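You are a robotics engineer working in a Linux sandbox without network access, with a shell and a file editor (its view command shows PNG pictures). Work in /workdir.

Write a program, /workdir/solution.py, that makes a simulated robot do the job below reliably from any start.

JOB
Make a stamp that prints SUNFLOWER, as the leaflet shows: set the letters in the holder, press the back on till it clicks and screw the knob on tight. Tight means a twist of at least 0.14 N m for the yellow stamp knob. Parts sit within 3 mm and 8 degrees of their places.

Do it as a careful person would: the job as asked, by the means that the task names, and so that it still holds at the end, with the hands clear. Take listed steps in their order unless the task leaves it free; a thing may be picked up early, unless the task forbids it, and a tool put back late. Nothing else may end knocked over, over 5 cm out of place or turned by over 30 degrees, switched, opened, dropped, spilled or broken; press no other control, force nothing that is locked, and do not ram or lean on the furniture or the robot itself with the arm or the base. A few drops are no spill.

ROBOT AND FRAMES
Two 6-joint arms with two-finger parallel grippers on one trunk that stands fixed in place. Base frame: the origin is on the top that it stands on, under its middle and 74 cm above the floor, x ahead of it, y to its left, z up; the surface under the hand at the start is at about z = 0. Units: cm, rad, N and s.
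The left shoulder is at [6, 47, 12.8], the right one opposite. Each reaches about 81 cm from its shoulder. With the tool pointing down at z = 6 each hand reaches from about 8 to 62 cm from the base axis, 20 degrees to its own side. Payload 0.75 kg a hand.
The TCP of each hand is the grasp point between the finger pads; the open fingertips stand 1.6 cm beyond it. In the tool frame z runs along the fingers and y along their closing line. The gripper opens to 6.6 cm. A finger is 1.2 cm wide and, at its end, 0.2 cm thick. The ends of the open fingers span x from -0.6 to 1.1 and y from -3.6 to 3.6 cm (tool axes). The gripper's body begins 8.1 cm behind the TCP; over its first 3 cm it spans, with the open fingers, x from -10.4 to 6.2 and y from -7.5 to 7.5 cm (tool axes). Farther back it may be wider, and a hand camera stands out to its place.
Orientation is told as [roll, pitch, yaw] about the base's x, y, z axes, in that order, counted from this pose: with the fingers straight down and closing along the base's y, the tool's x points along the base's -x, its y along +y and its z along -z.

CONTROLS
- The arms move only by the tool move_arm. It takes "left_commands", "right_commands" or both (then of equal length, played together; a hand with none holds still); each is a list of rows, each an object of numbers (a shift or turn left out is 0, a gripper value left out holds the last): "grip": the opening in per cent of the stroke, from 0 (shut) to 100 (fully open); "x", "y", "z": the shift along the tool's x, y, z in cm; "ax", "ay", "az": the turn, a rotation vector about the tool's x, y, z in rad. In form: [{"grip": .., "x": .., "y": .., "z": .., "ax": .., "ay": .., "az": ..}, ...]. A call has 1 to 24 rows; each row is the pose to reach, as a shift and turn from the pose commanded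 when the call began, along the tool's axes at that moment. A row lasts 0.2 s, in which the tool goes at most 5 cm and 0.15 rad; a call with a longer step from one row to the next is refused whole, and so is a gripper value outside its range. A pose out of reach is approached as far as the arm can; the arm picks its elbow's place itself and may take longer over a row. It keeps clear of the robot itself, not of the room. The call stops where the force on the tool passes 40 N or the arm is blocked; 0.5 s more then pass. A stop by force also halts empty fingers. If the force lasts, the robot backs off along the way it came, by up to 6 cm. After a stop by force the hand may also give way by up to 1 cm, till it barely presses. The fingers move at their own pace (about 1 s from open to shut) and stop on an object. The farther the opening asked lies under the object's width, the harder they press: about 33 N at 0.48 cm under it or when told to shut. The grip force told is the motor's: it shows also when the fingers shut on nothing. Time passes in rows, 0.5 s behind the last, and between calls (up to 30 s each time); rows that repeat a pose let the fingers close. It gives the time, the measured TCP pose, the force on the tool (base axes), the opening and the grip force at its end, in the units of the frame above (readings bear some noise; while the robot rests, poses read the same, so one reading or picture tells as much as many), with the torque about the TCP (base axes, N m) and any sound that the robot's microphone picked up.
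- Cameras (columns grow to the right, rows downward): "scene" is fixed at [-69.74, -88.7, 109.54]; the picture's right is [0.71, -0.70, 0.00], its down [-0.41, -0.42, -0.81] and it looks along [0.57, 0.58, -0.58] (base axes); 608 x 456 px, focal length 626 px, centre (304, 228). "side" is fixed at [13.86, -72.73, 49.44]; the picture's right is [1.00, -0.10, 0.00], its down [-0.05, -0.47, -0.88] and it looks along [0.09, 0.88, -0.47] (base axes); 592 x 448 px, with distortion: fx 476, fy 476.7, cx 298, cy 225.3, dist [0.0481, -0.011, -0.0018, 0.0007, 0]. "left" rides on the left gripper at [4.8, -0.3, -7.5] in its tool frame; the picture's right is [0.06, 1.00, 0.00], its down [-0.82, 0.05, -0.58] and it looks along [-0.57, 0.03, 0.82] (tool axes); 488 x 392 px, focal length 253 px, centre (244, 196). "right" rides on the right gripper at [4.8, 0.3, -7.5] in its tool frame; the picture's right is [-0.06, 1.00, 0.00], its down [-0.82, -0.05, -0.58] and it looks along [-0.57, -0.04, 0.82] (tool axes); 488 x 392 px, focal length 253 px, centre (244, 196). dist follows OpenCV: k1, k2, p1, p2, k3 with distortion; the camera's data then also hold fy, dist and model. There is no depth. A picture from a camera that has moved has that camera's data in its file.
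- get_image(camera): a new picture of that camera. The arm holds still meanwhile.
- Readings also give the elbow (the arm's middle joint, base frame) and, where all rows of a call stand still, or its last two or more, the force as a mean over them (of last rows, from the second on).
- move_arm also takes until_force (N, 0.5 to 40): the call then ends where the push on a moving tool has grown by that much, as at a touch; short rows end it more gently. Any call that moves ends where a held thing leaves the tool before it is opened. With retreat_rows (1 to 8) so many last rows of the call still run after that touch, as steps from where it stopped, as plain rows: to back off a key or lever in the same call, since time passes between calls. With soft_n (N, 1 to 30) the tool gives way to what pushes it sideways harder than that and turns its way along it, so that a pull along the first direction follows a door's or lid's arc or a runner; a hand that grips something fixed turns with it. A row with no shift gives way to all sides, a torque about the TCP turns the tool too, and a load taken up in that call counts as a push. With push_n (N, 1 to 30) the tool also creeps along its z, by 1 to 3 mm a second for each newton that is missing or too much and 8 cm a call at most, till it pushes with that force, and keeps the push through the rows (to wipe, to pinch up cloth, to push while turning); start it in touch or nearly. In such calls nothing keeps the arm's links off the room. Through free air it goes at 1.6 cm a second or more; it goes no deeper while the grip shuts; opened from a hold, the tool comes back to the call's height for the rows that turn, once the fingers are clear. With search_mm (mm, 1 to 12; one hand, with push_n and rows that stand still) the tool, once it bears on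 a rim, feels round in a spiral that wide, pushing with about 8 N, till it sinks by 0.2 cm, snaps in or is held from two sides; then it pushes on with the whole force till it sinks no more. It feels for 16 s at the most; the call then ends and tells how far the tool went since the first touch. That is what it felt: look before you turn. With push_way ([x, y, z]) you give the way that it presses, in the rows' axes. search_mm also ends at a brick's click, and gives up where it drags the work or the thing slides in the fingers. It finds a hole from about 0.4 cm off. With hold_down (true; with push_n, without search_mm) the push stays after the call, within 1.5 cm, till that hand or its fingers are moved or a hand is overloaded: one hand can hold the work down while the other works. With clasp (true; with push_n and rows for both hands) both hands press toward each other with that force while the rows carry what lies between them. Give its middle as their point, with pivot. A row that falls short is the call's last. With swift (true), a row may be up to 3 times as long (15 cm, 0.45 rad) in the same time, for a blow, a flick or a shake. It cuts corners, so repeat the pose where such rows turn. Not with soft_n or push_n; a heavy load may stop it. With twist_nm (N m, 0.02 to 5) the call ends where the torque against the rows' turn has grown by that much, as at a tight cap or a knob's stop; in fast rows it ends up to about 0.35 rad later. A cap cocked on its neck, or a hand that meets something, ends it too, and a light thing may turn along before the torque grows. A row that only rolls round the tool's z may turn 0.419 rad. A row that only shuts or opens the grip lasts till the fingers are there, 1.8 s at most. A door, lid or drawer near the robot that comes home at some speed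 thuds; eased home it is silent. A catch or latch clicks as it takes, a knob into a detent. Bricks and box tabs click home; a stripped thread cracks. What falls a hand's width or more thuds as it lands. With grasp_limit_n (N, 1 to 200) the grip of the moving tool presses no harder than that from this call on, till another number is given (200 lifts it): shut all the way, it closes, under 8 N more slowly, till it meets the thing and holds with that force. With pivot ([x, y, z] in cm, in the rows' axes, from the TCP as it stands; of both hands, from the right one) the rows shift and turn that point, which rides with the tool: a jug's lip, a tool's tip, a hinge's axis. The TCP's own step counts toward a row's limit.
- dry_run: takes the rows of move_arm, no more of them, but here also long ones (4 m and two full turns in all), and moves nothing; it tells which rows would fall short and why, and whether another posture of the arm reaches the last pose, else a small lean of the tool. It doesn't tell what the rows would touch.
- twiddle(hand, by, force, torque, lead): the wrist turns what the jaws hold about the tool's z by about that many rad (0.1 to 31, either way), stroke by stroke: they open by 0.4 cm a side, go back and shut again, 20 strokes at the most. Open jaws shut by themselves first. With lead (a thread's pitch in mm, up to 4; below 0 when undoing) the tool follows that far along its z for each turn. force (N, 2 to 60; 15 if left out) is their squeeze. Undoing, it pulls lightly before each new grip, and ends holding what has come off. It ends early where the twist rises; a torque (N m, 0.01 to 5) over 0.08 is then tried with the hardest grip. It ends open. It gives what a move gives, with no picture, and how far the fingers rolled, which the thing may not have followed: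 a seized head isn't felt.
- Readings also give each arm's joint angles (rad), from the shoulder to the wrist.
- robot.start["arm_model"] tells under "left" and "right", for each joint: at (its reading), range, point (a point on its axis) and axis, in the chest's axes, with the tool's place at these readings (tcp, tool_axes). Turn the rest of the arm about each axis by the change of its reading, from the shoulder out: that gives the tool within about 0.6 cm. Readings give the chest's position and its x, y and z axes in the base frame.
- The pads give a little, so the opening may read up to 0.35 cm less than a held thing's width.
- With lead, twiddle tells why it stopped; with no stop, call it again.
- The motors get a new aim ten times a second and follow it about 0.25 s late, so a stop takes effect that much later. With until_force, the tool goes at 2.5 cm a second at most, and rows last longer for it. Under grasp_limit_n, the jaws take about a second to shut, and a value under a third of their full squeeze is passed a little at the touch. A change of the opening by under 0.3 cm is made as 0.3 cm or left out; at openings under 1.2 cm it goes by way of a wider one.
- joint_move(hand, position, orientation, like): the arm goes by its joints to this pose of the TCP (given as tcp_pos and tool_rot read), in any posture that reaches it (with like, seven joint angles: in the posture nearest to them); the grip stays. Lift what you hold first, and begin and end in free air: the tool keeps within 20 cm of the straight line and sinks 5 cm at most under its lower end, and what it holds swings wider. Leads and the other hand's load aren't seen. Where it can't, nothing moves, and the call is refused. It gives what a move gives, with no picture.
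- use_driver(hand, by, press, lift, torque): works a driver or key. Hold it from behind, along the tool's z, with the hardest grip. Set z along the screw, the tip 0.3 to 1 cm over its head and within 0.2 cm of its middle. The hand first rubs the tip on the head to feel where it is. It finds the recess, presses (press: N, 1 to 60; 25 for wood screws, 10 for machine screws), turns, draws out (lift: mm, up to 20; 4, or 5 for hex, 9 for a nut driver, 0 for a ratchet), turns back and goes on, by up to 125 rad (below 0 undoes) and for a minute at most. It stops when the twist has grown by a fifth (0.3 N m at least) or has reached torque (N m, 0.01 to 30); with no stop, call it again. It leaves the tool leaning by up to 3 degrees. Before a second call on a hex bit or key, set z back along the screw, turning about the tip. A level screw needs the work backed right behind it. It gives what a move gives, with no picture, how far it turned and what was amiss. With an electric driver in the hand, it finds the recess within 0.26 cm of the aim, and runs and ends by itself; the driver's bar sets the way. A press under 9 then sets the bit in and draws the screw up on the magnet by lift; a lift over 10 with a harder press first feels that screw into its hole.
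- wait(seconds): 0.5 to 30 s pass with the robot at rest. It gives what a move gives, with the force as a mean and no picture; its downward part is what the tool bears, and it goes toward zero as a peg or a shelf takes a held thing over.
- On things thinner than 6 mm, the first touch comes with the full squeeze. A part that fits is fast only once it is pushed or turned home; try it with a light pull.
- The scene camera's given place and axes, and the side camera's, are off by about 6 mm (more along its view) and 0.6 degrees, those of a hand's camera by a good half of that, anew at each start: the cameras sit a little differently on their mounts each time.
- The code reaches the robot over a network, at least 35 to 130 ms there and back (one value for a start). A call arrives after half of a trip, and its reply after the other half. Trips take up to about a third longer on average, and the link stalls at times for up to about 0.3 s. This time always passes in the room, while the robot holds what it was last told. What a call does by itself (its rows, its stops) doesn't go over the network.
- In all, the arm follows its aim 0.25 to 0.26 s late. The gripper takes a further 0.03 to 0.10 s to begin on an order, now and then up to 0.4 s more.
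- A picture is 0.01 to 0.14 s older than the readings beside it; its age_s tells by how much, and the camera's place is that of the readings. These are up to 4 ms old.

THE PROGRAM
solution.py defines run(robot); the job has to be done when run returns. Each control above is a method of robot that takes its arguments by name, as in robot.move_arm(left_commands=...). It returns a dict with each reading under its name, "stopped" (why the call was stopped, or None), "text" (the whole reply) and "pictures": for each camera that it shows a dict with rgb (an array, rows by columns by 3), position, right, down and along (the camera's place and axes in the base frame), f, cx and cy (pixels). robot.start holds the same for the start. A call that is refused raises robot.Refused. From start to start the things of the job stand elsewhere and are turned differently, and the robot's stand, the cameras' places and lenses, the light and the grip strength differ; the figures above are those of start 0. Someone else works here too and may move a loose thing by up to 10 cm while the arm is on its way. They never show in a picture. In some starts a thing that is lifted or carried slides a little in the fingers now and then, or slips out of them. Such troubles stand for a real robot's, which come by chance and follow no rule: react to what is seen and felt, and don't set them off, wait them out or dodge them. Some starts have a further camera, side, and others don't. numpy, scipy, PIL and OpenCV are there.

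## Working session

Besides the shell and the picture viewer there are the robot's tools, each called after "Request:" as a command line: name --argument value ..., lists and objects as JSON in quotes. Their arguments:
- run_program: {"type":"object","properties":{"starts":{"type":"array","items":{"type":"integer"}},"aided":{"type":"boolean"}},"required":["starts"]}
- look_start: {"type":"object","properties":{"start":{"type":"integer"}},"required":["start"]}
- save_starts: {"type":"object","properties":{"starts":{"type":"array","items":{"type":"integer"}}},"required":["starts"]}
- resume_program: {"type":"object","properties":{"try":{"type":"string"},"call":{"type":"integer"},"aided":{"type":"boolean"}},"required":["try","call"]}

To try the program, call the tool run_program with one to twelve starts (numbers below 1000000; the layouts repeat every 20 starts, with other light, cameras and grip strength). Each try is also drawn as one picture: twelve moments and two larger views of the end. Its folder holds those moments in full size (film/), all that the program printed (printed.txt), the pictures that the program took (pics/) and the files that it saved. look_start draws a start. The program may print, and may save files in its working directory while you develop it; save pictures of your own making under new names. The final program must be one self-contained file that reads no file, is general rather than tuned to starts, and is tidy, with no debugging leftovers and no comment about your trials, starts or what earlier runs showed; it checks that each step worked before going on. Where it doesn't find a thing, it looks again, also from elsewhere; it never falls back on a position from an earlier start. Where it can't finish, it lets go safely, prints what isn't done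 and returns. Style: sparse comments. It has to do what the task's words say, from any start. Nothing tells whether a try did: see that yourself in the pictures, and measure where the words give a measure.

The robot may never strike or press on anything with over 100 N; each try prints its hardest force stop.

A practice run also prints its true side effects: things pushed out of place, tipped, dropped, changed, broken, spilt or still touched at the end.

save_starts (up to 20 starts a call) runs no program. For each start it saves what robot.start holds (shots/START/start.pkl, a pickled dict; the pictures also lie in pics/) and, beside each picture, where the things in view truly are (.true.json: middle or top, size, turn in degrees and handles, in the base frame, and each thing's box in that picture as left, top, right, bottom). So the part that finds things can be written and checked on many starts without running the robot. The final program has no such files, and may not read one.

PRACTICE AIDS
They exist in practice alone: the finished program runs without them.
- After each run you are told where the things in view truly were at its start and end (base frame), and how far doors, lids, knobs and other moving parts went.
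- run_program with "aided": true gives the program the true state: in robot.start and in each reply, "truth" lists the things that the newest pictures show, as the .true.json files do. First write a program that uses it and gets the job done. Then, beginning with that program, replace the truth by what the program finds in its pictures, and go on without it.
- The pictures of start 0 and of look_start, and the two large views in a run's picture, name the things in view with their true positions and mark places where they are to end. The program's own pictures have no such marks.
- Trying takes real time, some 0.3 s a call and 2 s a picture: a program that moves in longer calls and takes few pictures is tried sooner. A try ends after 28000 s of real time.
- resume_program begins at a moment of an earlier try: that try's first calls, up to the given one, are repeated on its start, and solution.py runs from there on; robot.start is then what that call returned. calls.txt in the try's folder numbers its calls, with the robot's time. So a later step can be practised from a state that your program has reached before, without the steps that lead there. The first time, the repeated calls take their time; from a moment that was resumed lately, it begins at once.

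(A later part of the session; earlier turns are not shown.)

```bash
cd /workdir; cat src/h_plan.py; cat tmp/hook.py
```

```text
# ---------------------------------------------------------------- planning

LIFT = 7.0
QUARTERS = np.arange(4) * np.pi / 2
TWELFTHS = np.arange(12) * np.pi / 6
Grasp = namedtuple('Grasp', 'T width cost final')


def make_grasps():
    """Per shape: tool poses in its frame, its width there, and whether it can be fitted when so held."""
    def at(z, yaw, tilt, depth, aside=-0.3):
        return tool_at(z * EZ, yaw, tilt * DEG) @ pose((aside, 0, depth - 1.6))

    tilts = range(-135, 136, 15)
    pegs = [Grasp(at(3.35 if abs(tilt) < 60 else 3, yaw, tilt, depth), PEG_WIDTH, 0.5 - depth,
                  abs(np.sin(yaw)) > 0.9 and -30 <= tilt <= 15)
            for yaw, tilt, depth in itertools.product(QUARTERS, tilts, (0.5, 0.25, 0))]
    pegs += [Grasp(pose((0, 0, PEG_LENGTH / 2)) @ spin(yaw * EZ) @ spin(side * np.pi / 2 * EX) @ at(0, flip, 0, 0.45),
                   PEG_LENGTH, 2, False) for yaw, side, flip in itertools.product(QUARTERS, [1], (0, np.pi))]
    backs = [Grasp(pose((0, y, 0)) @ at(0.3, yaw, tilt, depth), BACK_WIDTH, abs(y) - 2 * depth, y == 0 and abs(tilt) < 20)
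             for yaw, tilt, depth, y in itertools.product(QUARTERS[1::2], range(-30, 31, 15), (0, -0.2), (0, -2, 2))]
    knobs = [Grasp(at(2.4, yaw, tilt, depth, 0), KNOB_WIDTH, 1.1 - depth, tilt == 0)
             for yaw, tilt, depth in itertools.product(TWELFTHS, tilts, (1.1, 0.6))]
    return {PEG: pegs, BACK: backs, KNOB: knobs}


GRASPS = make_grasps()
HAND_POINTS = np.vstack([f.vertices + (0, s * 1.5, 0) for s, f in FINGERS.items()] + [PALM.vertices])


def strain(arm, tools):
    """How awkward the tool poses are for the arm; infinite where it cannot reach them and lift from them."""
    q, slack = arm.solve(tools)
    slack = np.minimum(slack, arm.solve(raised(tools, LIFT))[1])
    pitch = np.arcsin(tools[:, 2, 0].clip(-1, 1))
    cost = ((pitch + 10 * DEG) / (30 * DEG)) ** 2 + 8 * tools[:, 2, 1] ** 2 + 12 * np.maximum(0.3 - slack, 0)
    return np.where(slack > 0.06, cost + 0.1 * abs(q[:, 5]), np.inf)


def clearance(world, arm, tool, width, part):
    """The room left around the hand, beyond the margins that its body needs."""
    others = [t for t in world.things() if t is not part]
    fingers, palm = fingers_at(tool, width), Thing(PALM, tool)
    return min(min(f.distance(t) for f in fingers for t in others),
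               min(palm.distance(t) for t in others) - 0.6,
               min(p.distance(t) for p in fingers + [palm] for t in world.furniture(arm)) - 1.2)


def room(world, part, T):
    """How far the part, put down at T, would be from all else."""
    others = [Thing(FITTINGS, np.eye(4))] + [t for t in world.things()[1:] if t is not part]
    return min(Thing(part.shape, T).distance(t) for t in others)


def stopovers(world, part, around=(0, 0), count=24):
    """Free poses on the mat, standing and lying, at which a part may be put down."""
    lying = spin(np.pi / 2 * EY)
    stances = [np.eye(4)] if part.shape is BACK else [np.eye(4), lying] + [lying @ spin(np.pi / 2 * EZ)] * (part.shape is PEG)
    poses = []
    for _ in range(40 * count):
        x, y = np.clip(around + world.rng.normal(size=2) * (7, 10), (-13, -33), (11, 33))
        for stance in stances if len(poses) % 4 == 0 else stances[:1]:
            T = spin(world.rng.uniform(0, 2 * np.pi) * EZ) @ stance
            T[:3, 3] = (x, y, MAT_TOP) - apply(T, part.shape.middle) * (1, 1, 0) - apply(T, part.shape.vertices)[:, 2].min() * EZ
            if room(world, part, T) > 2.2:
                poses.append(T)
        if len(poses) >= 8 * count:
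            break
    return poses


def plan(world, part, targets):
    """The first leg of the cheapest way to a target: the arm, the grasp, and a stopover or the target's index."""
    found = cheapest(world, part, [], targets)
    if not found or found[0] > 8:
        found = cheapest(world, part, stopovers(world, part), targets) or found
    if not found:
        raise Setback('no way was found to grip and place it')
    return found[1:]


def cheapest(world, part, stops, targets):
    grasps, poses = GRASPS[part.shape], np.array([part.T] + stops + targets)
    first = 1 + len(stops)
    tools = poses[:, None] @ np.array([g.T for g in grasps])
    low = tools[..., 2, :3] @ HAND_POINTS.T + tools[..., 2, 3:]
    usable = (tools[..., 2, 2] < -0.45) & (low.min(2) > ground(tools[..., :3, 3]) - 0.3)
    usable[first:] &= [g.final for g in grasps]
    cost = np.full(usable.shape + (2,), np.inf)
    for a, arm in enumerate(world.arms):
        cost[usable, a] = strain(arm, tools[usable])
    cost[:first] += np.array([g.cost for g in grasps])[:, None]
    cost[1:first] += 3 * (poses[1:first, 2, 2] < 0.9)[:, None, None]
    checked = set()
    for _ in range(400):
        # Per number of legs left: the cost of arriving anywhere with each grasp and arm, and of going on from there.
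        arrivals, left = [], np.where(np.arange(len(poses)) < first, np.inf, 0)
        for _ in range(3 if stops else 1):
            arrivals.append(cost + left[:, None, None])
            left = np.minimum(left, (cost + arrivals[-1].min(0)).min((1, 2)) + 3)
        if np.isinf(left[0]):
            return None
        at, legs = 0, []
        while at < first:
            arrival = arrivals.pop()
            g, a = np.unravel_index((cost[at] + arrival.min(0)).argmin(), cost.shape[1:])
            legs.append((at, arrival[:, g, a].argmin(), g, a))
            at = legs[-1][1]
        fresh = {(p, g, a) for *ends, g, a in legs for p in ends} - checked
        if not fresh:
            _, to, g, a = legs[0]
            return left[0], world.arms[a], grasps[g], poses[to] if to < first else None, to - first
        checked |= fresh
        for p, g, a in fresh:
            free = clearance(world, world.arms[a], tools[p, g], grasps[g].width + 0.7, part)
            cost[p, g, a] += 6 * max(0.3 - free, 0) if free > 0.08 else np.inf
    return None


def route(world, arm, goal):
    """Joint readings from here to the goal, bowed upward or outward as far as it takes to pass clear."""
    held = [(arm.load.shape, arm.grip)] if arm.load else []
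    bodies = [(f.shape, f.T) for f in fingers_at(np.eye(4), arm.width)] + [(PALM, np.eye(4))] + held
    points = np.vstack([apply(T, shape.vertices) for shape, T in bodies])
    floor = min(world.ceiling(), *(apply(arm.tool(q), points)[:, 2].min() for q in (arm.q, goal))) - 0.3
    middle = (arm.q + goal) / 2
    inward = unit(np.array([-5, 25 * arm.sign, 0]) - arm.tool(middle)[:3, 3] * (1, 1, 0))
    for up, aside in sorted(itertools.product((0, 2, 5, 9, 14), (0, 5, 10, 18)), key=sum):
        q, slack = arm.solve((pose(up * EZ + aside * inward) @ arm.tool(middle))[None])
        bow = wrap(q[0] - middle) if up or aside else np.zeros(6)
        t = eased(int(np.max((abs(goal - arm.q) + 2.5 * abs(bow)) / JOINT_STEP)) + 1)[:, None]
        path = arm.q + (goal - arm.q) * t + 4 * t * (1 - t) * bow
        tools = [arm.tool(q) for q in path]
        if ((path > JOINT_LOW).all() and (path < JOINT_HIGH).all() or not (up or aside)) \
                and min(apply(T, points)[:, 2].min() for T in tools) > floor \
                and all(Thing(shape, tool @ T).distance(t) > 1 for tool in tools[1:-2:2] for shape, T in bodies
                        for t in world.furniture(arm)):
            return list(path)
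    return None


def viewpoints(world, points, normals, weights, near):
    """Arms and joint readings from which the points show well, best first, with what they would gain."""
    rng, n, found = world.rng, 1500, []
    for arm in world.arms:
        tools = (turns(rng.uniform(-np.pi, np.pi, (n, 1)) * EZ) @ pose(R=DOWN)
                 @ turns((rng.normal(size=(n, 3)) * (10, 18, 0)).clip(-40, 40) * DEG))
        rays = unit(np.c_[rng.uniform(-0.5, 0.5, n), rng.uniform(-0.6, 0, n), np.ones(n)])
        seen = apply(arm.mount, rays * near * rng.uniform(0.6, 0.95, (n, 1)))
        aims = points[rng.choice(len(points), n, p=weights / weights.sum())]
        tools[:, :3, 3] = aims - np.einsum('nij,nj->ni', tools[:, :3, :3], seen)
        q, slack = arm.solve(tools)
        good = (slack > 0.1) & ((tools[:, 2, :3] @ HAND_POINTS.T).min(1) + tools[:, 2, 3] > world.ceiling() + 0.5)
        gain = sight(arm, tools[good] @ arm.mount, points, normals, near) @ weights
        rows = (abs(q[good] - arm.q) / JOINT_STEP).max(1)
        found += [(g / (1 + r / 60), g, arm, T) for g, r, T in zip(gain, rows, tools[good])]
    for _, gain, arm, T in sorted(found, key=lambda entry: -entry[0])[:200]:
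        if clearance(world, arm, T, STROKE, None) > 1:
            yield gain, arm, T


import pickle,time,sys,traceback
LOG=[]; OUT=open('log.txt','w'); NOW=[0.,0]; TR={}; T0=time.time()
def say(*a): print(f'{NOW[0]:6.1f} c{NOW[1]}',*[np.round(x,2).tolist() if isinstance(x,(np.ndarray,float)) else x for x in a],file=OUT,flush=True)
def truth(reply): return {t['name']:t for t in reply.get('truth',[])} if not isinstance(reply.get('truth'),dict) else {t['name']:t for t in reply['truth']['things']}
class Spy:
    def __init__(s,r): s.r=r; s.start=r.start; s.Refused=r.Refused; s.f=open('texts.txt','w'); TR.update(truth(r.start))
    def __getattr__(s,k):
        def call(**a):
            r=getattr(s.r,k)(**a); NOW[1]+=1; NOW[0]=r.get('time',NOW[0]) or NOW[0]; TR.update(truth(r)); s.last=r
            t=[l for l in r['text'].split('\n') if not l.startswith(('left_','right_','chest','left joints','right joints'))]
            side='left' if 'left_commands' in a or a.get('hand')=='left' else 'right'
            print(NOW[1],k,side if k!='get_image' else '',{x:(len(y) if 'commands' in x else y) for x,y in a.items() if x not in('position','orientation')},*([r[side+x] for x in('_tcp_pos','_ft_force','_ft_torque','_width')] if k!='get_image' else []),' | '.join(t)[:400],file=s.f,flush=True)
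            if len(t)>1 and k!='get_image': say('   !!',' | '.join(t[1:])[:200])
            return r
        return call
KIND={PEG:'peg',BACK:'back',KNOB:'knob',HOLDER:'holder',BOARD:'board'}
def label(p):
    if p.shape is not PEG: return KIND[p.shape]
    l=list(GLYPHS)[p.ink.max(1).argmax()]; return l if p.reads(l) else l.lower()+'?'
def offset():
    return np.r_[TR['stamp board']['centre'][:2],0] if 'stamp board' in TR else None
def err(p):
    B=offset()
    if B is None: return ''
    d,n=min((norm(np.array(t['centre'])-B-p.middle()),n) for n,t in TR.items() if KIND[p.shape] in n) if any(KIND[p.shape] in n for n in TR) else (99,'')
    return f'/{n[7] if p.shape is PEG else ""}{d*10:.0f}'
def mm(d): return (d*[10,10,10,1000,1000,1000]).round(1)
def wrapm(cls,name,before=None,after=None):
    f=getattr(cls,name) if isinstance(cls,type) else cls[name]
    def g(*a,**k):
        if before: before(*a,**k)
        r=f(*a,**k)
        if after: after(r,*a,**k)
        return r
    if isinstance(cls,type): setattr(cls,name,g)
    else: cls[name]=g
SH={}
_look=World.look
def look(self,arm,picture=None):
    picture=picture or self.robot.get_image(camera=arm.side)['pictures'][arm.side]; before=arm.tool(); SH.clear(); old=list(self.parts); t=time.process_time()
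    state=pickle.dumps(([(KIND[p.shape],{k:v for k,v in vars(p).items() if k!='shape'},p is arm.load) for p in self.parts],{k:v for k,v in vars(arm).items() if k not in('robot','lens','window','load','reply')},self.holder.T))
    v=_look(self,arm,picture)
    say('look',len(LOG),arm.side[0],f'{time.process_time()-t:.1f}s',SH.get('cam'),'mv',mm(gap(before,arm.tool()))[:3],' '.join(f"{'+' if p not in old else ''}{label(p)}{'' if p.resting else '~'}{'*' if p is arm.load else ''}:{SH.get(id(p),0):.2f}{err(p)}" for p in self.parts if id(p) in SH or p not in old),*[f'LOST {label(p)}:{SH.get(id(p),0):.2f}{err(p)}' for p in old if p not in self.parts])
    LOG.append(dict(side=arm.side,tag=str(NOW[1]),pic=dict(picture,rgb=cv2.imencode('.png',picture['rgb'])[1]),T=v.T,w=arm.width,mount=arm.mount,truth=dict(TR),things=[(KIND[p.shape],p.T) for p in self.things()],labels=[label(p) for p in self.parts],B=offset(),state=state))
    return v
World.look=look
wrapm(World,'refit',after=lambda r,s,v,p,*a:SH.update({id(p):r[0]}))
def _al(r,movers,*a):
    if isinstance(movers[0][0],View): SH['cam']=f'{r[1][0,0]:.2f}/{r[1][0,1]:.0f} h{r[1][1,1]:.0f}'
wrapm(globals(),'align',after=_al)
wrapm(globals(),'plan',before=lambda *a:SH.update(t=time.process_time()),after=lambda r,w,p,t:say('PLAN',label(p),p.middle(),f'up{p.T[2,2]:.2f}',r[0].side,'pitch',np.arcsin((p.T@r[1].T)[2,0])/DEG,'cost',r[1].cost,'final' if r[2] is None else ('stop',r[2][:3,3].round(1).tolist(),round(r[2][2,2],2)),f"{time.process_time()-SH['t']:.1f}s"))
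for n in('set_letter','press_back','screw_knob','inspect','scan','put_down','tighten'):
    wrapm(Job,n,before=lambda s,*a,n=n:say('>>',n,*[label(x) if isinstance(x,Thing) else x for x in a if not isinstance(x,(Arm,np.ndarray))]))
def _rel(tag):
    def f(r,s,arm,target,*a):
        if arm.load: say('  ',tag,mm(gap(target(),arm.tool()@arm.grip)),arm.wrench()[:3])
    return f
wrapm(Job,'lower',after=_rel('lower')); wrapm(Job,'feel_in',before=lambda *a:_rel('before')(None,*a),after=_rel('felt'))
wrapm(Job,'pick',after=lambda r,s,arm,p,g:say('   picked',arm.width,mm(gap(g.T,inv(arm.grip)))))
wrapm(Arm,'bear',after=lambda r,a,f:say('   bear',f,a.wrench(),a.tool()[:3,3]))
wrapm(Arm,'roll',after=lambda r,a,*x,**k:say('   roll',x[0],a.q[5],a.wrench(),a.width,a.tool()[:3,3]))
def _init(self,*a):
    Exception.__init__(self,*a); say('SETBACK',*a,[f.name for f in traceback.extract_stack()[-5:-1]]); BACKS.append(f'{NOW[0]:.0f}:{a[0][:28]}')
BACKS=[]; Setback.__init__=_init
_run=run
def run(robot):
    try: _run(Spy(robot))
    finally:
        pickle.dump(LOG,open('log.pkl','wb')); print(f't{NOW[0]:.0f} real{time.time()-T0:.0f} cpu{time.process_time():.0f} looks{len(LOG)}',BACKS[:12])
```

```bash
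cd /workdir; cat src/i_job.py
```

```text
# ----------------------------------------------------------------- the job

SLOT_DEPTH = RIM_Z - NECK_LENGTH - SEATED_Z
ROLL_END = 2.8
TIGHT = 0.33


class Job:
    def __init__(self, robot):
        self.world = World(robot)
        self.latched = self.tight = False

    # Moving and looking

    def travel(self, arm, T, grip=None):
        for other in self.world.arms:
            if other is not arm:
                self.park(other)
        self.swing(arm, T, grip)

    def swing(self, arm, T, grip=None):
        if not arm.synced:
            arm.sync()
        goal = arm.joints(T)
        path = route(self.world, arm, goal)
        if path is None:
            path = route(self.world, arm, arm.joints(self.world.base @ tool_at((34, 28 * arm.sign, 24), 0)))
            if path is not None:
                arm.swing(path)
                path = route(self.world, arm, goal)
        if path is None:
            raise Setback('no clear way for the arm')
        arm.swing(path, grip)

    def park(self, arm):
        T = self.world.base @ tool_at((34, 50 * arm.sign, 26), 0)
        if norm(arm.tool()[:3, 3] - T[:3, 3]) > 6:
            self.swing(arm, T)

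    def above(self, arm, T):
        """T, raised till the hand and its load are over everything."""
        points = HAND_POINTS if not arm.load else np.r_[HAND_POINTS, apply(arm.grip, arm.load.shape.vertices)]
        return raised(T, max(self.world.ceiling() - apply(T, points)[:, 2].min(), 0))

    def rise(self, arm):
        arm.line(self.above(arm, arm.tool()))

    def view(self, points, normals, weights, near, least):
        """Takes the most telling picture of the points, unless it would gain less than least."""
        for gain, arm, T in itertools.islice(viewpoints(self.world, points, normals, weights, near), 1):
            if gain >= least:
                self.travel(arm, T, STROKE)
                self.world.look(arm)
                return True
        return False

    def scan(self, least):
        world = self.world
        return self.view(world.cells, EZ, world.unseen + 1e-6, 34, least)

    def inspect(self, part):
        part.inspections += 1
        points = apply(part.T, [part.shape.middle, (0, 0, part.shape.vertices[:, 2].max())])
        self.view(points, np.array([EZ, part.T[:3, 2]]), np.array([1.0, 2.0]), 20, 0)

    def find(self, shape, letter=None):
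        """The part, seen well enough to go for it. Looks closer, then farther afield, till it is."""
        world = self.world
        for _ in range(30):
            parts = [p for p in world.parts if p.shape is shape and not p.fitted]
            if letter:
                parts = sorted((p for p in parts if p.lead(letter) > -SURE), key=lambda p: -p.lead(letter))
            for part in parts:
                plain = part.resting and part.T[2, 2] > 0.9
                if (plain or part.nearest < 22) and (not letter or part.reads(letter)):
                    return part
            unclear = [p for p in parts if p.inspections < 3]
            hints = sorted((h for h in world.hints if h[1] is shape), key=lambda h: -h[0])
            if unclear:
                self.inspect(unclear[0])
            elif self.scan(8):
                continue
            elif hints:
                point = hints[0][2]
                if all(norm(p.middle() - point) > 2 for p in world.parts):
                    self.view(point[None], EZ, np.ones(1), 20, 0)
                world.hints = [h for h in world.hints if norm(h[2] - point) > 3]
            elif not self.scan(2):
                world.unseen += 0.6
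                for part in world.parts:
                    part.inspections = 0
        raise Setback('it was not found')

    # Picking up and putting down

    def pick(self, arm, part, grasp):
        world = self.world

        def recheck(planned):
            world.look(arm)
            change = gap(planned, part.T @ grasp.T)
            if part not in world.parts or norm(change[:3]) > 1.5 or norm(change[3:]) > 0.3:
                raise Setback('it is not where it was seen')
            return part.T @ grasp.T

        T = part.T @ grasp.T
        opening = next((grasp.width + more for more in (1.4, 1.0)
                        if clearance(world, arm, T, grasp.width + more, part) > 0.25), grasp.width + 0.7)
        self.travel(arm, self.above(arm, T), opening)
        T = recheck(T)
        if clearance(world, arm, T, opening, part) < 0.03:
            raise Setback('there is no room for the fingers')
        astray = norm((arm.tool() - T)[:2, 3]) > 0.25
        arm.line(*[self.above(arm, T)] * int(astray), raised(T, 0.1), step=1)
        T = recheck(T)
        if norm((arm.tool() - T)[:3, 3]) > 0.7:
            raise Setback('the fingers did not get round it')
        arm.settle(T, 0.08, 0.12, 3)
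        arm.shut()
        if not -0.45 < arm.width - grasp.width < 0.15:
            arm.open(opening)
            raise Setback('the grip missed it')
        arm.load, arm.grip = part, centred(inv(arm.tool()) @ part.T, part.shape)
        self.rise(arm)
        self.watch(arm)

    def watch(self, arm):
        """Looks at the load and what lies under it."""
        self.world.look(arm)
        if arm.width < 0.8:
            raise Setback('it slipped out')

    def release(self, arm, resting):
        part = arm.load
        part.T, part.resting = arm.tool() @ arm.grip, False
        part.doubt = part.drift(0.15, 3)
        if resting is not None:
            part.T, part.resting, part.doubt = resting, True, 0 * part.doubt
        arm.open(min(arm.width + 0.9, STROKE))
        arm.load = None
        self.rise(arm)
        self.world.look(arm)

    def put_down(self, arm, T):
        part = arm.load
        self.travel(arm, self.above(arm, T @ inv(arm.grip)))
        self.watch(arm)
        if room(self.world, part, T) < 0.8 or clearance(self.world, arm, T @ inv(arm.grip), arm.width + 0.9, part) < 0:
            raise Setback('the place to put it down is not free')
        arm.line(raised(T, 0.6) @ inv(arm.grip), step=1.2)
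        self.watch(arm)
        arm.line(raised(T, -0.08) @ inv(arm.grip), step=0.25, hold=1)
        self.release(arm, T)

    def recover(self):
        """Leaves both hands empty and clear of the table."""
        world = self.world
        for arm in world.arms:
            if arm.load:
                arm.shut()
                if arm.width < 0.8:
                    arm.load.T = arm.tool() @ arm.grip
                    world.lose(arm.load)
                    arm.load = None
            self.rise(arm)
            if arm.load:
                self.watch(arm)
                self.put_down(arm, self.nearest_stop(arm))

    def nearest_stop(self, arm):
        part, here = arm.load, arm.tool()
        stops = np.array(stopovers(self.world, part, here[:2, 3]))
        tools = stops @ inv(arm.grip)
        cost = strain(arm, tools) + norm(tools[:, :3, 3] - here[:3, 3], axis=1) / 10 + 3 * (stops[:, 2, 2] < 0.9)
        for i in np.argsort(cost):
            if np.isfinite(cost[i]) and clearance(self.world, arm, tools[i], arm.width + 0.9, part) > 0.05:
                return stops[i]
        raise Setback('there is no place to put it down')

    def fetch(self, shape, letter, targets):
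        """Gets the part into a hand that can fit it, by stopovers if need be. Returns the arm and the target."""
        for _ in range(5):
            part = self.find(shape, letter)
            arm, grasp, stop, index = plan(self.world, part, [self.world.holder.T @ T for T in targets])
            self.pick(arm, part, grasp)
            if letter and not part.reads(letter):
                raise Setback('the peg in hand reads otherwise')
            if stop is None:
                return arm, targets[index]
            self.put_down(arm, stop)
        raise Setback('it cannot be brought within reach')

    # Fitting

    def lower(self, arm, target, height, across):
        """Brings the load to that height over its target (a function of nothing) and squarely above it."""
        def tool():
            return raised(target(), height) @ inv(arm.grip)

        astray = norm((arm.tool() - tool())[:2, 3]) > 0.15
        arm.line(*[raised(tool(), arm.tool()[2, 3] - tool()[2, 3])] * int(astray), tool(), step=0.8)
        self.watch(arm)
        if not arm.grip_seen or abs(self.height(arm, target) - height) > 0.6:
            raise Setback('it has shifted in the fingers')
        arm.settle(tool(), across, 0.15)

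    def height(self, arm, target):
        return (arm.tool() @ arm.grip - target())[2, 3]

    def hover(self, arm, target):
        self.travel(arm, self.above(arm, target() @ inv(arm.grip)))
        self.watch(arm)
        if clearance(self.world, arm, raised(target(), 0.4) @ inv(arm.grip), arm.width + 0.7, arm.load) < 0:
            raise Setback('there is no room for the fingers')

    def feel_in(self, arm, target, order, enough):
        """Pushes the load down to the ordered height, circling where it bears on a rim."""
        def tool(x=0, y=0):
            return pose((x, y, order)) @ target() @ inv(arm.grip)

        arm.line(tool(), step=0.25, hold=1)
        for radius in (0.12, 0.2, 0.3):
            if self.height(arm, target) < enough:
                return
            arm.follow([arm.joints(tool(radius * np.cos(a), radius * np.sin(a))) for a in TWELFTHS] + [arm.joints(tool())])
        if self.height(arm, target) >= enough:
            raise Setback('it does not go in')

    def seated(self, slot):
        return any(p.fitted and p.shape is PEG and abs(p.T[1, 3] - SLOT_Y[slot]) < 0.5 for p in self.world.parts)

    def set_letter(self, slot):
        world, letter = self.world, WORD[slot]
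        places = [flat(0, SLOT_Y[slot], SEATED_Z, yaw) for yaw in (0, np.pi)[:1 + (letter in HALF_TURN_ALIKE)]]
        peg = self.find(PEG, letter)
        if not any(self.rests_at(peg, world.holder.T @ T) for T in places):
            arm, place = self.fetch(PEG, letter, places)
            peg = arm.load

            def target():
                return world.holder.T @ place

            self.hover(arm, target)
            self.lower(arm, target, PEG_LENGTH + 0.3, 0.1)
            self.lower(arm, target, SLOT_DEPTH + 1.2, 0.08)
            arm.line(raised(target(), SLOT_DEPTH + 0.3) @ inv(arm.grip), step=0.35)
            arm.settle(raised(target(), SLOT_DEPTH + 0.3) @ inv(arm.grip), 0.04, 0.15)
            self.feel_in(arm, target, SLOT_DEPTH - 0.55, SLOT_DEPTH - 0.25)
            arm.line(raised(target(), 0.3) @ inv(arm.grip), step=0.3)
            self.release(arm, None)
        for T in places:
            if peg in world.parts and self.rests_at(peg, world.holder.T @ T):
                peg.T, peg.fitted, peg.resting, peg.doubt = world.holder.T @ T, True, True, 0 * peg.doubt
                return
        raise Setback('it is not down in its slot')

    def rests_at(self, part, T):
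        miss = gap(T, part.T)
        return norm(miss[:2]) < 0.3 and abs(miss[2]) < 0.2 and norm(miss[3:]) < 8 * DEG

    def press_back(self):
        world = self.world
        arm, place = self.fetch(BACK, None, [flat(0, 0, POST_Z, yaw) for yaw in (0, np.pi)])
        back, pins = arm.load, PIN_Z - POST_Z

        def target():
            return world.holder.T @ place

        self.hover(arm, target)
        self.lower(arm, target, pins + 0.35, 0.05)
        self.feel_in(arm, target, 0.1, 0.55)
        for force in (6, 12, 18, 23, 27, 30, 33, 33, 35):
            arm.bear(force)
            if 'snap' in arm.reply['text'] or 'click' in arm.reply['text']:
                self.latched = True
                break
        arm.bear(10)
        arm.bear(0)
        self.release(arm, None)
        if not self.latched:
            raise Setback('it did not click')
        back.T, back.fitted, back.resting, back.doubt = target(), True, True, 0 * back.doubt

    def screw_knob(self):
        world = self.world
        back = next(p for p in world.parts if p.shape is BACK)
        arm, _ = self.fetch(KNOB, None, [flat(0, 0, POST_Z + BACK_THICKNESS, yaw) for yaw in TWELFTHS])
        knob = arm.load
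        stud = back.T @ pose(BACK_THICKNESS * EZ)
        q = arm.solve((stud @ inv(arm.grip))[None])[0][0]
        place = flat(0, 0, BACK_THICKNESS, q[5] + ROLL_END)

        def target():
            return back.T @ place

        self.hover(arm, target)
        self.lower(arm, target, STUD_TOP - BACK_THICKNESS + 0.35, 0.04)
        for height in np.arange(0.8, 0.1, -0.15):
            arm.line(raised(target(), height) @ inv(arm.grip), hold=1)
            if self.height(arm, target) > height + 0.15:
                break
        knob.fitted, hold = True, arm.grip
        arm.load = None
        for _ in range(12):
            arm.shut(15)
            seated = arm.roll(ROLL_END - arm.q[5], 0.08, 0.25, twist_nm=0.09)
            self.regrip(arm, knob, target, hold)
            if seated and self.tighten(arm):
                self.tight = True
                break
        arm.open(KNOB_WIDTH + 1)
        self.rise(arm)
        world.look(arm)
        if not self.tight:
            raise Setback('it does not get tight')

    def regrip(self, arm, knob, target, hold):
        knob.T = arm.tool() @ hold
        arm.open(KNOB_WIDTH + 1)
        arm.roll(-ROLL_END - arm.q[5])
        self.world.look(arm)
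        height = np.clip((knob.T - target())[2, 3], 0, 0.8)
        arm.settle(raised(target(), height) @ inv(hold), 0.08, 0.2)

    def tighten(self, arm):
        arm.shut()
        turned = 0
        while turned < 1:
            step = 0.015 if arm.wrench()[5] > 0.1 else 0.04
            arm.roll(step)
            turned += step
            if arm.wrench()[5] > TIGHT:
                return True
        return False

    def next_step(self):
        if not self.latched:
            for slot, letter in enumerate(WORD):
                if not self.seated(slot):
                    return f'the letter {letter} is not set', functools.partial(self.set_letter, slot)
            return 'the back is not on', self.press_back
        return None if self.tight else ('the knob is not tight', self.screw_knob)

    def make(self):
        while self.scan(8):
            pass
        failures = {}
        while step := self.next_step():
            lack, do = step
            try:
                self.recover()
                do()
            except Setback as why:
                failures[lack] = failures.get(lack, 0) + 1
                if failures[lack] > 7:
                    raise Setback(f'{lack}: {why}')


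def run(robot):
    job = Job(robot)
    try:
        job.make()
    except Setback as why:
        print('Not done:', why)
    for arm in job.world.arms:
        job.park(arm)
```

```bash
cd /workdir; ls runs; ls runs/018_start0; cut -c1-230 runs/018_start0/log.txt | head -150
```

```text
002_start0
003_start0
003_start14
003_start17
004_start14
005_start0
006_start0
007_start0
008_start0
008_start7
009_start0
009_start7
010_start0
011_start0
012_start0
013_start0
014_start0
015_start0
016_start0
017_start0
018_start0
calls.txt
film
film.png
log.pkl
log.txt
pics
printed.txt
solution.py
texts.txt
   0.0 c0 look 0 l 2.0s 0.63/526 h96 mv [2.4, 2.7, -1.1] +l?:0.00/l1 +o?:0.00/d1 +r?:0.00/r1 +a?:0.00/a1 +f?:0.00/f1 +s?:0.00/s1 +d?:0.00/o1 +knob:0.00/1
   0.0 c0 look 1 r 0.8s 0.78/546 h63 mv [-5.9, -10.9, -0.2] s?:0.90/s1 knob:0.91/1 +W:0.00/w1 +y?:0.00/y1 +back~:0.00/1
   0.0 c0 >> scan 8
  12.4 c5 look 2 l 0.5s 0.83/673 h38 mv [-0.4, -0.6, -0.1] A:0.91/a1 f?:0.80/f1 o?:1.00/o1 back~:0.82/1 +N:0.00/n1
  12.4 c5 >> scan 8
  16.2 c7 look 3 l 0.5s 0.85/458 h95 mv [-0.6, -0.4, -2.2] L:1.00/l1 S:0.87/s1 knob:0.96/1 W:0.87/w1 back~:0.95/1 +U:0.00/u1 +E:0.00/e1
  16.2 c7 >> scan 8
  25.3 c10 look 4 r 0.3s 0.94/614 h0 mv [-2.0, -2.0, -1.5] Y:0.93/y1 back~:0.82/1 U:0.85/u1
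  25.3 c10 >> scan 8
  32.8 c13 look 5 l 0.4s 0.83/622 h0 mv [0.2, 1.0, 0.2] d?:0.87/d1 R:0.74/r1 A:0.96/a1 F:0.85/f1 o?:0.74/o1 back~:0.53/1
  32.8 c13 >> scan 8
  37.0 c15 look 6 l 0.5s 0.78/551 h197 mv [-0.4, -1.4, 0.3] S:0.42/s1 O:0.89/o1 knob:0.79/1 back~:0.95/1
  37.0 c15 >> scan 8
  41.1 c17 look 7 l 0.7s 0.81/626 h225 mv [0.5, 0.6, -0.6] L:0.97/l1 S:0.87/s1 knob:0.92/1 W:0.86/w1 back~:0.83/1 +f?~:0.00/l42
  41.1 c17 >> scan 8
  45.2 c19 look 8 l 0.6s 0.84/626 h99 mv [-0.2, -0.0, -0.1] d?:0.88/d1 O:0.89/o1 knob:1.00/1 back~:0.76/1 N:0.92/n1 E:0.90/e1
  45.2 c19 >> scan 8
  48.3 c21 >> set_letter 0
  48.3 c21 PLAN S [3.01, -13.99, 3.04] up1.00 right pitch -14.98 cost 0.0 final 0.0s
  56.7 c24 look 9 r 0.3s 0.91/411 h9 mv [-0.2, 1.0, 0.5] S:0.88/s1 knob:0.90/1 W:0.97/w1 back~:0.89/1
  59.3 c26 look 10 r 0.3s 0.86/324 h0 mv [-0.1, -0.2, 0.1] S:0.95/s1 W:1.00/w1 back~:0.90/1
  64.0 c30 look 11 r 0.3s 0.87/425 h38 mv [0.3, 0.1, 0.2] S*:0.89/s1 knob:0.98/1 back~:0.72/1
  64.0 c30    picked 1.38 [-0.1, -0.0, -0.2, -7.7, 14.5, 2.2]
  67.8 c32 look 12 r 0.5s 0.86/364 h82 mv [1.7, 1.0, -0.5] R:0.86/r1 F:0.88/f1 S*:0.98/s0 O:0.78/o1 knob:0.86/1 N:0.79/n1 E:0.88/e1
  70.6 c34 look 13 r 0.5s 0.85/354 h82 mv [-0.2, -0.0, 0.3] R:0.94/r1 F:0.93/f1 S*:0.99/s1 O:0.88/o1 knob:0.92/1 N:0.78/n1 E:0.77/e1
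  74.4 c38    lower [0.6, 1.0, 49.7, 7.3, -5.9, 0.3] [4.0, 6.8, 0.6]
  76.2 c40 look 14 r 0.5s 0.80/322 h96 mv [-0.0, 0.1, 0.5] R:0.94/r1 F:0.95/f1 S*:0.92/s1 knob:0.90/1 N:0.58/n1 E:0.91/e1
  76.2 c40    lower [0.7, -0.3, 26.9, -0.5, -4.3, -0.8] [0.9, 2.0, 1.4]
  81.8 c45    before [0.9, 0.8, 21.1, 8.8, -6.1, 0.5] [-1.3, -1.2, 0.4]
  94.6 c49 SETBACK it does not go in ['g', 'set_letter', 'g', 'feel_in']
  98.5 c53 look 15 r 0.5s 0.88/385 h64 mv [0.1, -0.1, -0.9] R:0.93/r1 F:0.93/f1 S*:0.93/s0 O:0.82/o1 knob:0.83/1 N:0.88/n1 E:0.95/e1
  98.5 c53 >> put_down
 102.8 c55 look 16 r 0.5s 0.87/323 h191 mv [-0.5, 0.2, 0.3] d?:0.96/d1 R:0.88/r1 S*:0.89/s0 O:0.75/o1 knob:0.97/1 E:0.84/e1
 105.7 c57 look 17 r 0.5s 0.88/204 h245 mv [-0.1, -0.3, -0.3] d?:0.90/d1 R:0.87/r1 F:1.00/f1 S*:0.94/s1 knob:0.93/1 E:0.85/e1
 111.3 c61 look 18 r 0.6s 0.82/311 h221 mv [-0.2, 0.3, 0.1] d?:0.76/d1 R:0.81/r1 F:0.97/f1 S:1.00/s1 O:0.68/o1 knob:0.95/1 E:0.85/e1
 111.3 c61 >> set_letter 0
 111.3 c61 PLAN S [-11.87, 3.28, 3.04] up1.00 left pitch 0.0 cost 0.0 final 0.0s
 122.0 c64 look 19 l 1.5s 0.78/368 h177 mv [-0.0, 0.3, -0.1] L:0.90/l1 S:0.99/s1 knob:0.69/1 U:0.84/u1 E:0.88/e1
 125.8 c66 look 20 l 0.6s 0.74/262 h223 mv [-0.1, -0.0, -0.3] L:0.87/l1 S:1.00/s1 knob:0.70/1 U:0.79/u1 E:0.89/e1
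 129.7 c69 look 21 l 0.8s 0.82/345 h152 mv [0.2, 0.4, -0.1] L:1.00/l1 S*:0.82/s0 knob:0.85/1 back~:0.87/1 E:0.94/e1 +l?~:0.00/l66
 129.7 c69    picked 1.38 [0.8, -0.1, 1.0, -2.6, 1.6, 3.7]
 132.1 c71 look 22 l 0.9s 0.81/407 h110 mv [0.0, -0.3, 0.3] S*:0.92/s1 knob:0.96/1 W:0.73/w1 Y:0.87/y1 back~:0.63/1 E:0.86/e1 r?~:0.47/l42
 134.9 c73 look 23 l 0.9s 0.79/384 h119 mv [-0.1, -0.1, 0.2] S*:0.85/s1 knob:0.90/1 W:0.82/w1 Y:0.85/y1 back~:0.79/8 E:0.86/e1 e?~:0.62/l50 +y?~:0.00/w50 LOST r?:0.31/l42
 134.9 c73    lower [-0.6, 0.5, 45.2, 3.4, -1.9, -1.8] [-0.9, -0.6, 1.4]
 137.7 c75 look 24 l 0.7s 0.77/365 h125 mv [-0.2, 0.0, 0.0] S*:0.85/s0 knob:0.91/1 W:0.83/w1 Y:0.71/y1 back~:0.94/8 E:0.84/e1 r?~:1.00/l51 LOST y?:0.38/w50
 139.3 c76    lower [0.3, 0.4, 26.0, -0.6, 0.2, -1.3] [1.8, -3.4, -0.6]
 142.1 c78    before [-0.4, 0.3, 17.0, 0.8, 1.2, -0.7] [-1.3, 0.1, -1.0]
 144.3 c79    felt [-0.3, 0.7, 6.5, 5.2, 3.6, -0.0] [1.6, -2.0, 1.1]
 148.7 c83 look 25 l 1.4s 0.77/420 h145 mv [0.2, 0.2, -0.6] S~:0.97/s2 knob:0.86/1 W:0.76/w1 Y:0.66/y1 back~:0.93/7 E:0.86/e1 w?~:1.00/l50
 148.7 c83 SETBACK it is not down in its slot ['run', 'make', 'g', 'set_letter']
 152.5 c85 >> set_letter 0
 152.5 c85 PLAN S [-7.49, 7.14, 3.55] up1.00 left pitch 0.58 cost 0.0 final 0.0s
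 153.9 c87 look 26 l 1.5s 0.77/448 h157 mv [-0.0, -0.3, 0.9] L:0.87/l1 S~:0.96/s2 knob:0.91/1 W:0.80/w1 Y:0.79/y1 back~:0.92/7 E:0.84/e1 w?~:1.00/l50
 157.5 c89 look 27 l 0.7s 0.82/406 h195 mv [0.1, -0.0, -0.4] L:0.77/l1 S~:1.00/s0 W:0.84/w1 E:0.67/e1 w?~:0.81/l51
 163.9 c95 look 28 l 0.9s 0.81/397 h113 mv [0.0, 0.3, -0.2] S~*:0.97/s1 O:0.40/o1 knob:0.96/1 W:0.79/w1 Y:0.90/y1 back~:0.94/6 E:0.82/e1 w?~:1.00/l51
 163.9 c95    picked 1.38 [0.2, -0.1, -0.2, -2.4, -2.8, 0.7]
 166.1 c97 look 29 l 0.7s 0.79/389 h114 mv [0.0, -0.1, 0.3] S~*:0.95/s1 knob:1.00/1 W:0.78/w1 Y:0.90/y1 back~:0.94/6 E:0.86/e1
 168.6 c99 look 30 l 2.2s 0.80/392 h118 mv [-0.2, -0.2, -0.3] S~*:0.94/s1 knob:0.96/1 W:0.77/w1 Y:0.93/y1 back~:0.93/6 E:0.77/e1 w?~:0.98/l49
 168.6 c99    lower [-0.7, 0.4, 45.7, -2.5, 2.1, -1.3] [1.0, -0.5, 1.4]
 172.7 c101 look 31 l 1.3s 0.80/353 h126 mv [0.0, 0.1, 0.3] S~*:0.94/s1 knob:0.88/1 W:0.79/w1 Y:0.86/y1 back~:0.89/6 E:0.83/e1 w?~:1.00/l49
 172.7 c101    lower [-0.6, 0.7, 25.0, 4.0, 3.0, 0.8] [0.1, -0.4, 2.3]
 175.9 c102    before [-0.3, 0.0, 16.5, 4.3, 3.2, 0.7] [0.0, -0.5, 1.7]
 178.2 c103    felt [-0.1, 0.4, 9.1, 3.0, 1.2, 2.6] [0.0, 0.1, 1.6]
 182.7 c107 look 32 l 1.4s 0.79/417 h137 mv [0.1, -0.1, -0.1] S~:0.99/s1 knob:0.95/1 W:0.73/w1 Y:0.69/y1 back~:0.87/6 E:0.80/e1 w?~:1.00/l48
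 186.6 c109 >> set_letter 1
 186.6 c109 PLAN U [-19.19, -22.58, 2.15] up1.00 right pitch -15.04 cost 0.0 final 0.0s
 197.4 c113 look 33 r 0.3s 0.91/411 h0 mv [0.6, -0.5, -1.2] U:0.92/u1
 200.2 c115 look 34 r 0.4s 0.95/304 h0 mv [0.9, -0.2, 0.7] U:0.92/u1
 205.0 c119 look 35 r 0.4s 0.90/420 h0 mv [-0.6, 0.2, -0.5] U*:0.86/u1
 205.0 c119    picked 1.38 [0.2, 0.1, -0.4, 5.0, -21.6, -0.0]
 212.3 c122 look 36 r 0.6s 0.85/350 h80 mv [-0.6, -0.7, 0.2] R:0.93/r1 F:0.92/f1 S:1.00/s1 O:0.89/o1 knob:0.99/1 N:0.74/n1 U*:0.94/u1 E:0.86/e1
 214.8 c124 look 37 r 0.5s 0.85/339 h83 mv [0.8, 0.2, 0.2] R:0.84/r1 F:0.95/f1 O:0.87/o1 knob:1.00/1 N:0.22/n1 U*:0.92/u0 E:0.86/e1
 214.8 c124    lower [-0.1, -1.1, 45.5, -8.7, 1.1, 3.7] [-0.4, -1.1, 2.0]
 217.2 c126 look 38 r 0.6s 0.82/311 h106 mv [-0.2, -0.1, -0.0] d?:0.77/d3 R:0.90/r1 A:0.64/a2 F:0.92/f1 O:0.81/o1 knob:0.97/1 U*:0.96/u1 E:0.85/e1
 217.2 c126    lower [-0.2, 0.3, 26.0, -1.1, 2.2, 3.2] [-1.0, -1.7, 0.5]
 220.6 c128    before [0.1, 0.1, 17.7, 1.1, 1.5, -3.2] [-1.1, -4.2, -0.1]
 222.8 c129    felt [0.4, 0.3, 10.0, 1.3, -1.8, -1.8] [-0.6, -0.9, 1.4]
 227.4 c133 look 39 r 0.7s 0.82/342 h125 mv [0.2, 0.2, 0.0] d?:0.93/d2 R:0.83/r1 A:0.98/a2 F:1.00/f1 S:1.00/s1 O:0.84/o1 knob:0.96/0 U~:0.90/u0 E:0.92/e1
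 230.6 c135 >> set_letter 2
 230.6 c135 PLAN N [-16.89, 16.49, 2.15] up1.00 left pitch -14.93 cost 0.0 final 0.0s
 240.2 c138 look 40 l 0.6s 0.78/524 h26 mv [-0.8, -0.9, 0.0] L:0.83/l1 N:0.91/n1 E:1.00/e1
 243.0 c140 look 41 l 0.5s 0.71/386 h39 mv [0.4, -0.2, -0.1] L:0.84/l1 N:0.93/n1 E:0.90/e1 w?~:0.65/l52
 247.2 c143 look 42 l 0.5s 0.81/501 h15 mv [0.2, 1.2, 0.7] L:0.94/l1 O:0.44/o1 Y:0.81/y1 N*:0.84/n2
 247.2 c143    picked 1.38 [1.1, 0.0, -0.7, -0.2, -6.7, 1.6]
 250.8 c145 look 43 l 0.9s 0.80/315 h78 mv [0.3, -0.2, -0.5] L:0.57/l4 S:1.00/s1 knob:0.88/0 W:0.66/w1 Y:1.00/y1 back~:0.93/3 N*:0.98/n2 U:0.99/u1 E:0.90/e1 w?~:0.90/u48
 253.7 c147 look 44 l 1.3s 0.81/307 h94 mv [-0.0, -0.0, 0.0] S:1.00/s1 knob:0.81/0 W:0.85/w1 back~:0.93/3 N*:0.87/n2 U:1.00/u1 E:0.73/e1
 253.7 c147    lower [1.1, 0.9, 45.8, 18.4, -4.8, -4.4] [0.4, -0.3, 1.9]
 256.8 c149 look 45 l 1.3s 0.83/298 h118 mv [-0.1, -0.3, 0.1] S:0.99/s1 knob:0.80/0 W:0.78/w1 Y:0.86/y1 back~:0.97/3 N*:0.99/n2 U:0.83/u1 E:0.54/e1
 256.8 c149    lower [0.2, -0.4, 25.3, 0.8, -1.8, -3.0] [0.7, 0.4, 1.0]
 263.2 c154    before [-0.0, 0.7, 17.8, 2.0, -1.1, -0.2] [1.3, -1.7, -0.1]
 268.7 c156    felt [-0.1, 1.2, 10.8, 5.1, 3.2, -3.7] [1.8, -4.4, -0.5]
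 273.3 c160 look 46 l 1.4s 0.80/328 h122 mv [0.1, 0.2, -0.3] S:1.00/s0 knob:0.81/0 W:0.76/w1 Y:0.85/y1 back~:0.92/3 N~:0.88/n2 U:0.99/u1 E:0.66/e1 +l?~:0.00/w61
 273.3 c160 SETBACK it is not down in its slot ['run', 'make', 'g', 'set_letter']
 277.2 c162 >> set_letter 2
 277.2 c162 PLAN N [-7.52, 3.79, 3.56] up1.00 left pitch -12.25 cost 0.0 final 0.0s
 278.4 c164 look 47 l 1.7s 0.80/328 h128 mv [0.1, 0.0, -0.0] S:0.99/s0 knob:0.79/0 W:0.69/w1 Y:0.82/y1 back~:0.90/3 N~:0.99/n1 U:0.99/u1 E:0.72/e1 l?~:0.66/w61
 282.1 c166 look 48 l 0.9s 0.74/282 h146 mv [-0.2, -0.1, 0.0] S:0.98/s0 knob:0.76/1 W:0.80/w1 Y:0.85/y1 back~:0.56/3 N~:1.00/n1 U:1.00/u1 LOST l?:0.32/w61
 287.4 c170 look 49 l 0.8s 0.80/317 h76 mv [0.2, -0.0, 0.0] L:0.68/l4 S:1.00/s1 knob:0.83/0 W:0.78/w3 back~:0.94/2 N~*:0.98/n1 U:0.99/u1 E:0.89/e1 w?~:1.00/u46
 287.4 c170    picked 1.38 [0.7, 0.0, -0.2, -0.5, -17.8, 1.1]
 289.5 c172 look 50 l 0.8s 0.81/315 h71 mv [0.0, 0.3, 0.1] L:0.69/l4 S:1.00/s1 knob:0.86/0 W:0.81/w3 Y:0.95/y1 back~:0.96/2 N~*:0.98/n1 U:1.00/u1 E:0.92/e1 w?~:0.80/u45
 292.3 c174 look 51 l 0.8s 0.80/302 h92 mv [-0.1, -0.2, 0.2] S:0.99/s1 knob:0.86/0 W:0.83/w4 Y:0.93/y1 back~:0.96/2 N~*:0.87/n1 U:0.98/u1 E:0.72/e1 w?~:0.06/u45
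 292.3 c174    lower [-0.0, -0.3, 45.1, 1.1, -4.0, 1.0] [0.1, -0.3, 2.1]
 294.9 c176 look 52 l 1.0s 0.85/297 h111 mv [-0.2, -0.1, -0.1] S:0.99/s1 knob:0.82/0 W:0.85/w4 Y:0.90/y1 back~:0.97/2 N~*:0.98/n2 U:0.99/u1 E:0.51/e1
 294.9 c176    lower [-0.1, 0.8, 24.8, 9.2, -4.7, -2.4] [0.4, -0.7, 1.5]
 301.1 c181    before [-1.4, -0.0, 17.3, 0.7, 4.5, -0.1] [1.3, -2.0, -0.5]
 306.8 c183    felt [0.1, 1.4, 10.2, 2.2, 2.2, -0.1] [2.7, -6.5, -0.1]
 311.4 c187 look 53 l 1.6s 0.78/316 h128 mv [0.2, 0.3, -0.2] S:0.99/s1 knob:0.73/0 W:0.82/w3 Y:0.93/y1 back~:0.93/2 N~:0.90/n3 U:0.98/u1 E:0.58/e1
 311.4 c187 SETBACK it is not down in its slot ['run', 'make', 'g', 'set_letter']
 315.5 c189 >> set_letter 2
 315.5 c189 PLAN N [-7.53, 3.79, 3.58] up1.00 left pitch -13.09 cost 0.0 final 0.0s
 316.7 c191 look 54 l 0.8s 0.78/329 h136 mv [-0.0, -0.0, -0.1] S:0.95/s1 knob:0.81/0 W:0.71/w3 Y:0.81/y1 back~:0.92/2 N~:0.97/n1 U:0.99/u1 E:0.75/e1
 319.6 c193 look 55 l 0.7s 0.74/279 h153 mv [0.0, -0.2, -0.1] S:0.99/s1 knob:0.79/1 W:0.81/w3 Y:0.85/y1 N~:1.00/n1 U:1.00/u1 E:0.80/e1
 326.2 c199 look 56 l 0.8s 0.81/321 h80 mv [0.1, 0.1, -0.3] L:0.71/l4 S:1.00/s1 knob:0.79/0 W:0.81/w2 Y:0.89/y1 back~:0.96/2 N~*:0.98/n1 U:0.99/u1 E:0.88/e1 w?~:0.81/u43
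 326.2 c199    picked 1.38 [0.2, 0.0, -0.1, 2.6, -9.8, -0.8]
 328.3 c201 look 57 l 1.2s 0.81/314 h73 mv [0.0, 0.1, 0.7] L:0.75/l4 S:1.00/s1 knob:0.78/0 W:0.90/w12 Y:0.93/y1 back~:0.97/2 N~*:1.00/n1 U:0.99/u1 E:0.90/e1 w?~:1.00/u41
 331.4 c203 look 58 l 0.7s 0.80/297 h92 mv [-0.1, -0.0, -0.1] S:1.00/s1 knob:0.81/0 W:1.00/w12 Y:0.81/y1 back~:0.91/2 N~*:0.91/n1 U:1.00/u1 E:0.73/e1
 331.4 c203    lower [0.1, -0.0, 44.5, 2.3, -0.4, -0.2] [0.4, -0.5, 2.1]
 333.9 c205 look 59 l 1.4s 0.81/285 h117 mv [-0.2, -0.1, 0.0] S:0.99/s1 knob:0.86/0 W:0.83/w12 Y:0.82/y1 back~:0.97/2 N~*:1.00/n2 U:0.86/u1 E:0.52/e1
 333.9 c205    lower [0.4, 0.7, 24.8, 16.3, -0.0, -2.4] [-1.0, -0.5, 0.5]
 340.8 c210    before [-0.5, -0.8, 16.1, 0.1, 1.8, 5.0] [1.7, -3.1, -0.3]
 343.0 c211    felt [0.3, 1.0, 9.8, 3.2, -0.2, -2.1] [1.1, -3.8, 1.9]
 347.6 c215 look 60 l 0.7s 0.82/333 h128 mv [0.2, 0.2, -0.2] S:1.00/s1 knob:0.81/0 W:0.74/w11 Y:0.95/y1 back~:0.92/2 N~:0.87/n2 U:0.99/u1 E:0.55/e1
 350.8 c217 >> set_letter 3
 350.8 c217 PLAN F [-3.18, 30.33, 3.04] up1.00 left pitch -14.8 cost 0.0 final 0.0s
 354.0 c219 look 61 l 0.8s 0.65/476 h0 mv [0.6, -0.5, 0.8] D:0.89/d1 R:0.67/r5 A:0.92/a1 F:0.94/f1 knob:0.70/0 W:0.50/w11 back~:0.59/1
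 357.1 c221 look 62 l 0.6s 0.66/418 h0 mv [-0.1, -0.3, 0.2] D:0.85/d1 A:1.00/a1 F:0.95/f1 knob:0.66/1 W:0.56/w9 back~:0.69/15
 361.1 c224 look 63 l 0.5s 0.71/473 h0 mv [0.2, 0.4, -0.5] D:0.90/d1 R:0.51/r3 F*:0.85/f1 knob:0.81/1 back~:0.58/26
 361.1 c224    picked 1.38 [0.6, 0.2, -0.6, 13.7, 7.4, -6.2]
 365.1 c226 look 64 l 0.8s 0.81/312 h75 mv [-0.7, 0.1, -0.3] L:0.82/l1 F*:0.95/f1 knob:0.68/0 W:0.84/w8 Y:0.94/y1 back~:0.87/19 N:0.98/n1 U:1.00/u1 w?~:0.15/n26
 367.7 c228 look 65 l 0.8s 0.83/303 h88 mv [-0.0, -0.1, -0.1] L:0.66/l4 F*:0.83/f3 knob:0.74/0 W:0.95/w8 Y:0.56/y1 back~:0.88/18 N:0.99/n1 U:1.00/u1 w?~:0.65/n18
 367.7 c228    lower [-0.4, -1.3, 45.0, -17.3, 4.5, 1.1] [0.7, -1.0, 1.8]
 370.4 c230 look 66 l 0.7s 0.80/297 h107 mv [-0.2, -0.1, -0.1] F*:0.98/f3 S:1.00/s1 knob:0.66/0 W:0.83/w8 Y:0.80/y1 back~:0.97/18 N:0.98/n1 U:0.98/u1
 370.4 c230    lower [-0.8, 0.6, 24.8, 7.1, 0.8, 0.2] [0.4, -0.6, 1.4]
 373.0 c231    before [-0.5, -0.1, 17.0, 2.1, 1.9, 1.6] [0.6, -0.3, 1.2]
 375.3 c232    felt [-0.2, -1.1, 9.3, -1.2, 2.1, 2.5] [-0.5, -2.4, 1.5]
 379.9 c236 look 67 l 1.4s 0.82/327 h124 mv [0.1, 0.3, 0.1] L:0.67/l4 F~:0.89/f4 S:1.00/s1 knob:0.73/0 W:0.70/w7 Y:0.80/y1 back~:0.84/17 N:0.98/n1 U:0.99/u1
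 379.9 c236 SETBACK it is not down in its slot ['run', 'make', 'g', 'set_letter']
 383.7 c238 >> set_letter 3
 383.7 c238 PLAN F [-7.38, 2.08, 3.65] up1.00 left pitch -13.37 cost 0.0 final 0.0s
 385.2 c240 look 68 l 1.3s 0.80/363 h119 mv [0.0, -0.1, -0.1] F~:0.98/f2 S:1.00/s1 knob:0.74/0 W:0.79/w6 Y:0.88/y1 back~:0.90/17 N:0.99/n1 U:0.99/u1 +l?~:0.00/y19
 388.6 c242 look 69 l 0.7s 0.80/314 h136 mv [-0.2, -0.3, 0.2] F~:1.00/f1 S:1.00/s1 knob:0.78/1 W:0.78/w4 back~:0.85/16 N:0.99/n1 U:0.99/u1 l?~:0.78/y3
 395.3 c248 look 70 l 1.4s 0.80/313 h70 mv [0.3, 0.3, -0.1] L:0.90/l2 F~*:0.96/f1 knob:0.58/0 W:0.71/w6 back~:0.90/16 N:0.99/n1 U:1.00/u1
 395.3 c248    picked 1.38 [0.9, -0.1, -0.5, -5.8, -8.7, 1.4]
 397.9 c250 look 71 l 1.0s 0.80/307 h76 mv [-0.0, 0.0, 0.2] L:0.89/l2 F~*:0.97/f1 knob:0.60/0 W:0.84/w5 back~:0.89/16 N:0.97/n1 U:1.00/u1
 400.8 c252 look 72 l 1.3s 0.83/303 h89 mv [-0.3, -0.2, 0.0] L:0.85/l4 F~*:0.89/f1 knob:0.75/0 W:0.89/w5 back~:0.89/16 N:0.98/n1 U:0.99/u0
 400.8 c252    lower [-1.0, -0.6, 45.1, -12.8, 1.7, -3.8] [0.2, -1.4, 1.3]
 404.0 c254 look 73 l 0.7s 0.86/306 h103 mv [0.2, -0.0, -0.1] F~*:0.97/f2 S:1.00/s1 knob:0.64/0 W:0.85/w5 back~:0.87/15 N:0.81/n1 U:0.99/u0
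 404.0 c254    lower [0.1, -0.1, 25.7, -5.3, -1.3, -2.1] [0.3, -0.2, -0.1]
 407.4 c256    before [-0.2, 0.4, 16.9, 1.8, 0.2, -1.0] [0.9, -1.4, 0.3]
 409.6 c257    felt [-0.5, -0.5, 8.5, -4.3, 0.1, -0.7] [0.3, -1.5, 1.9]
```

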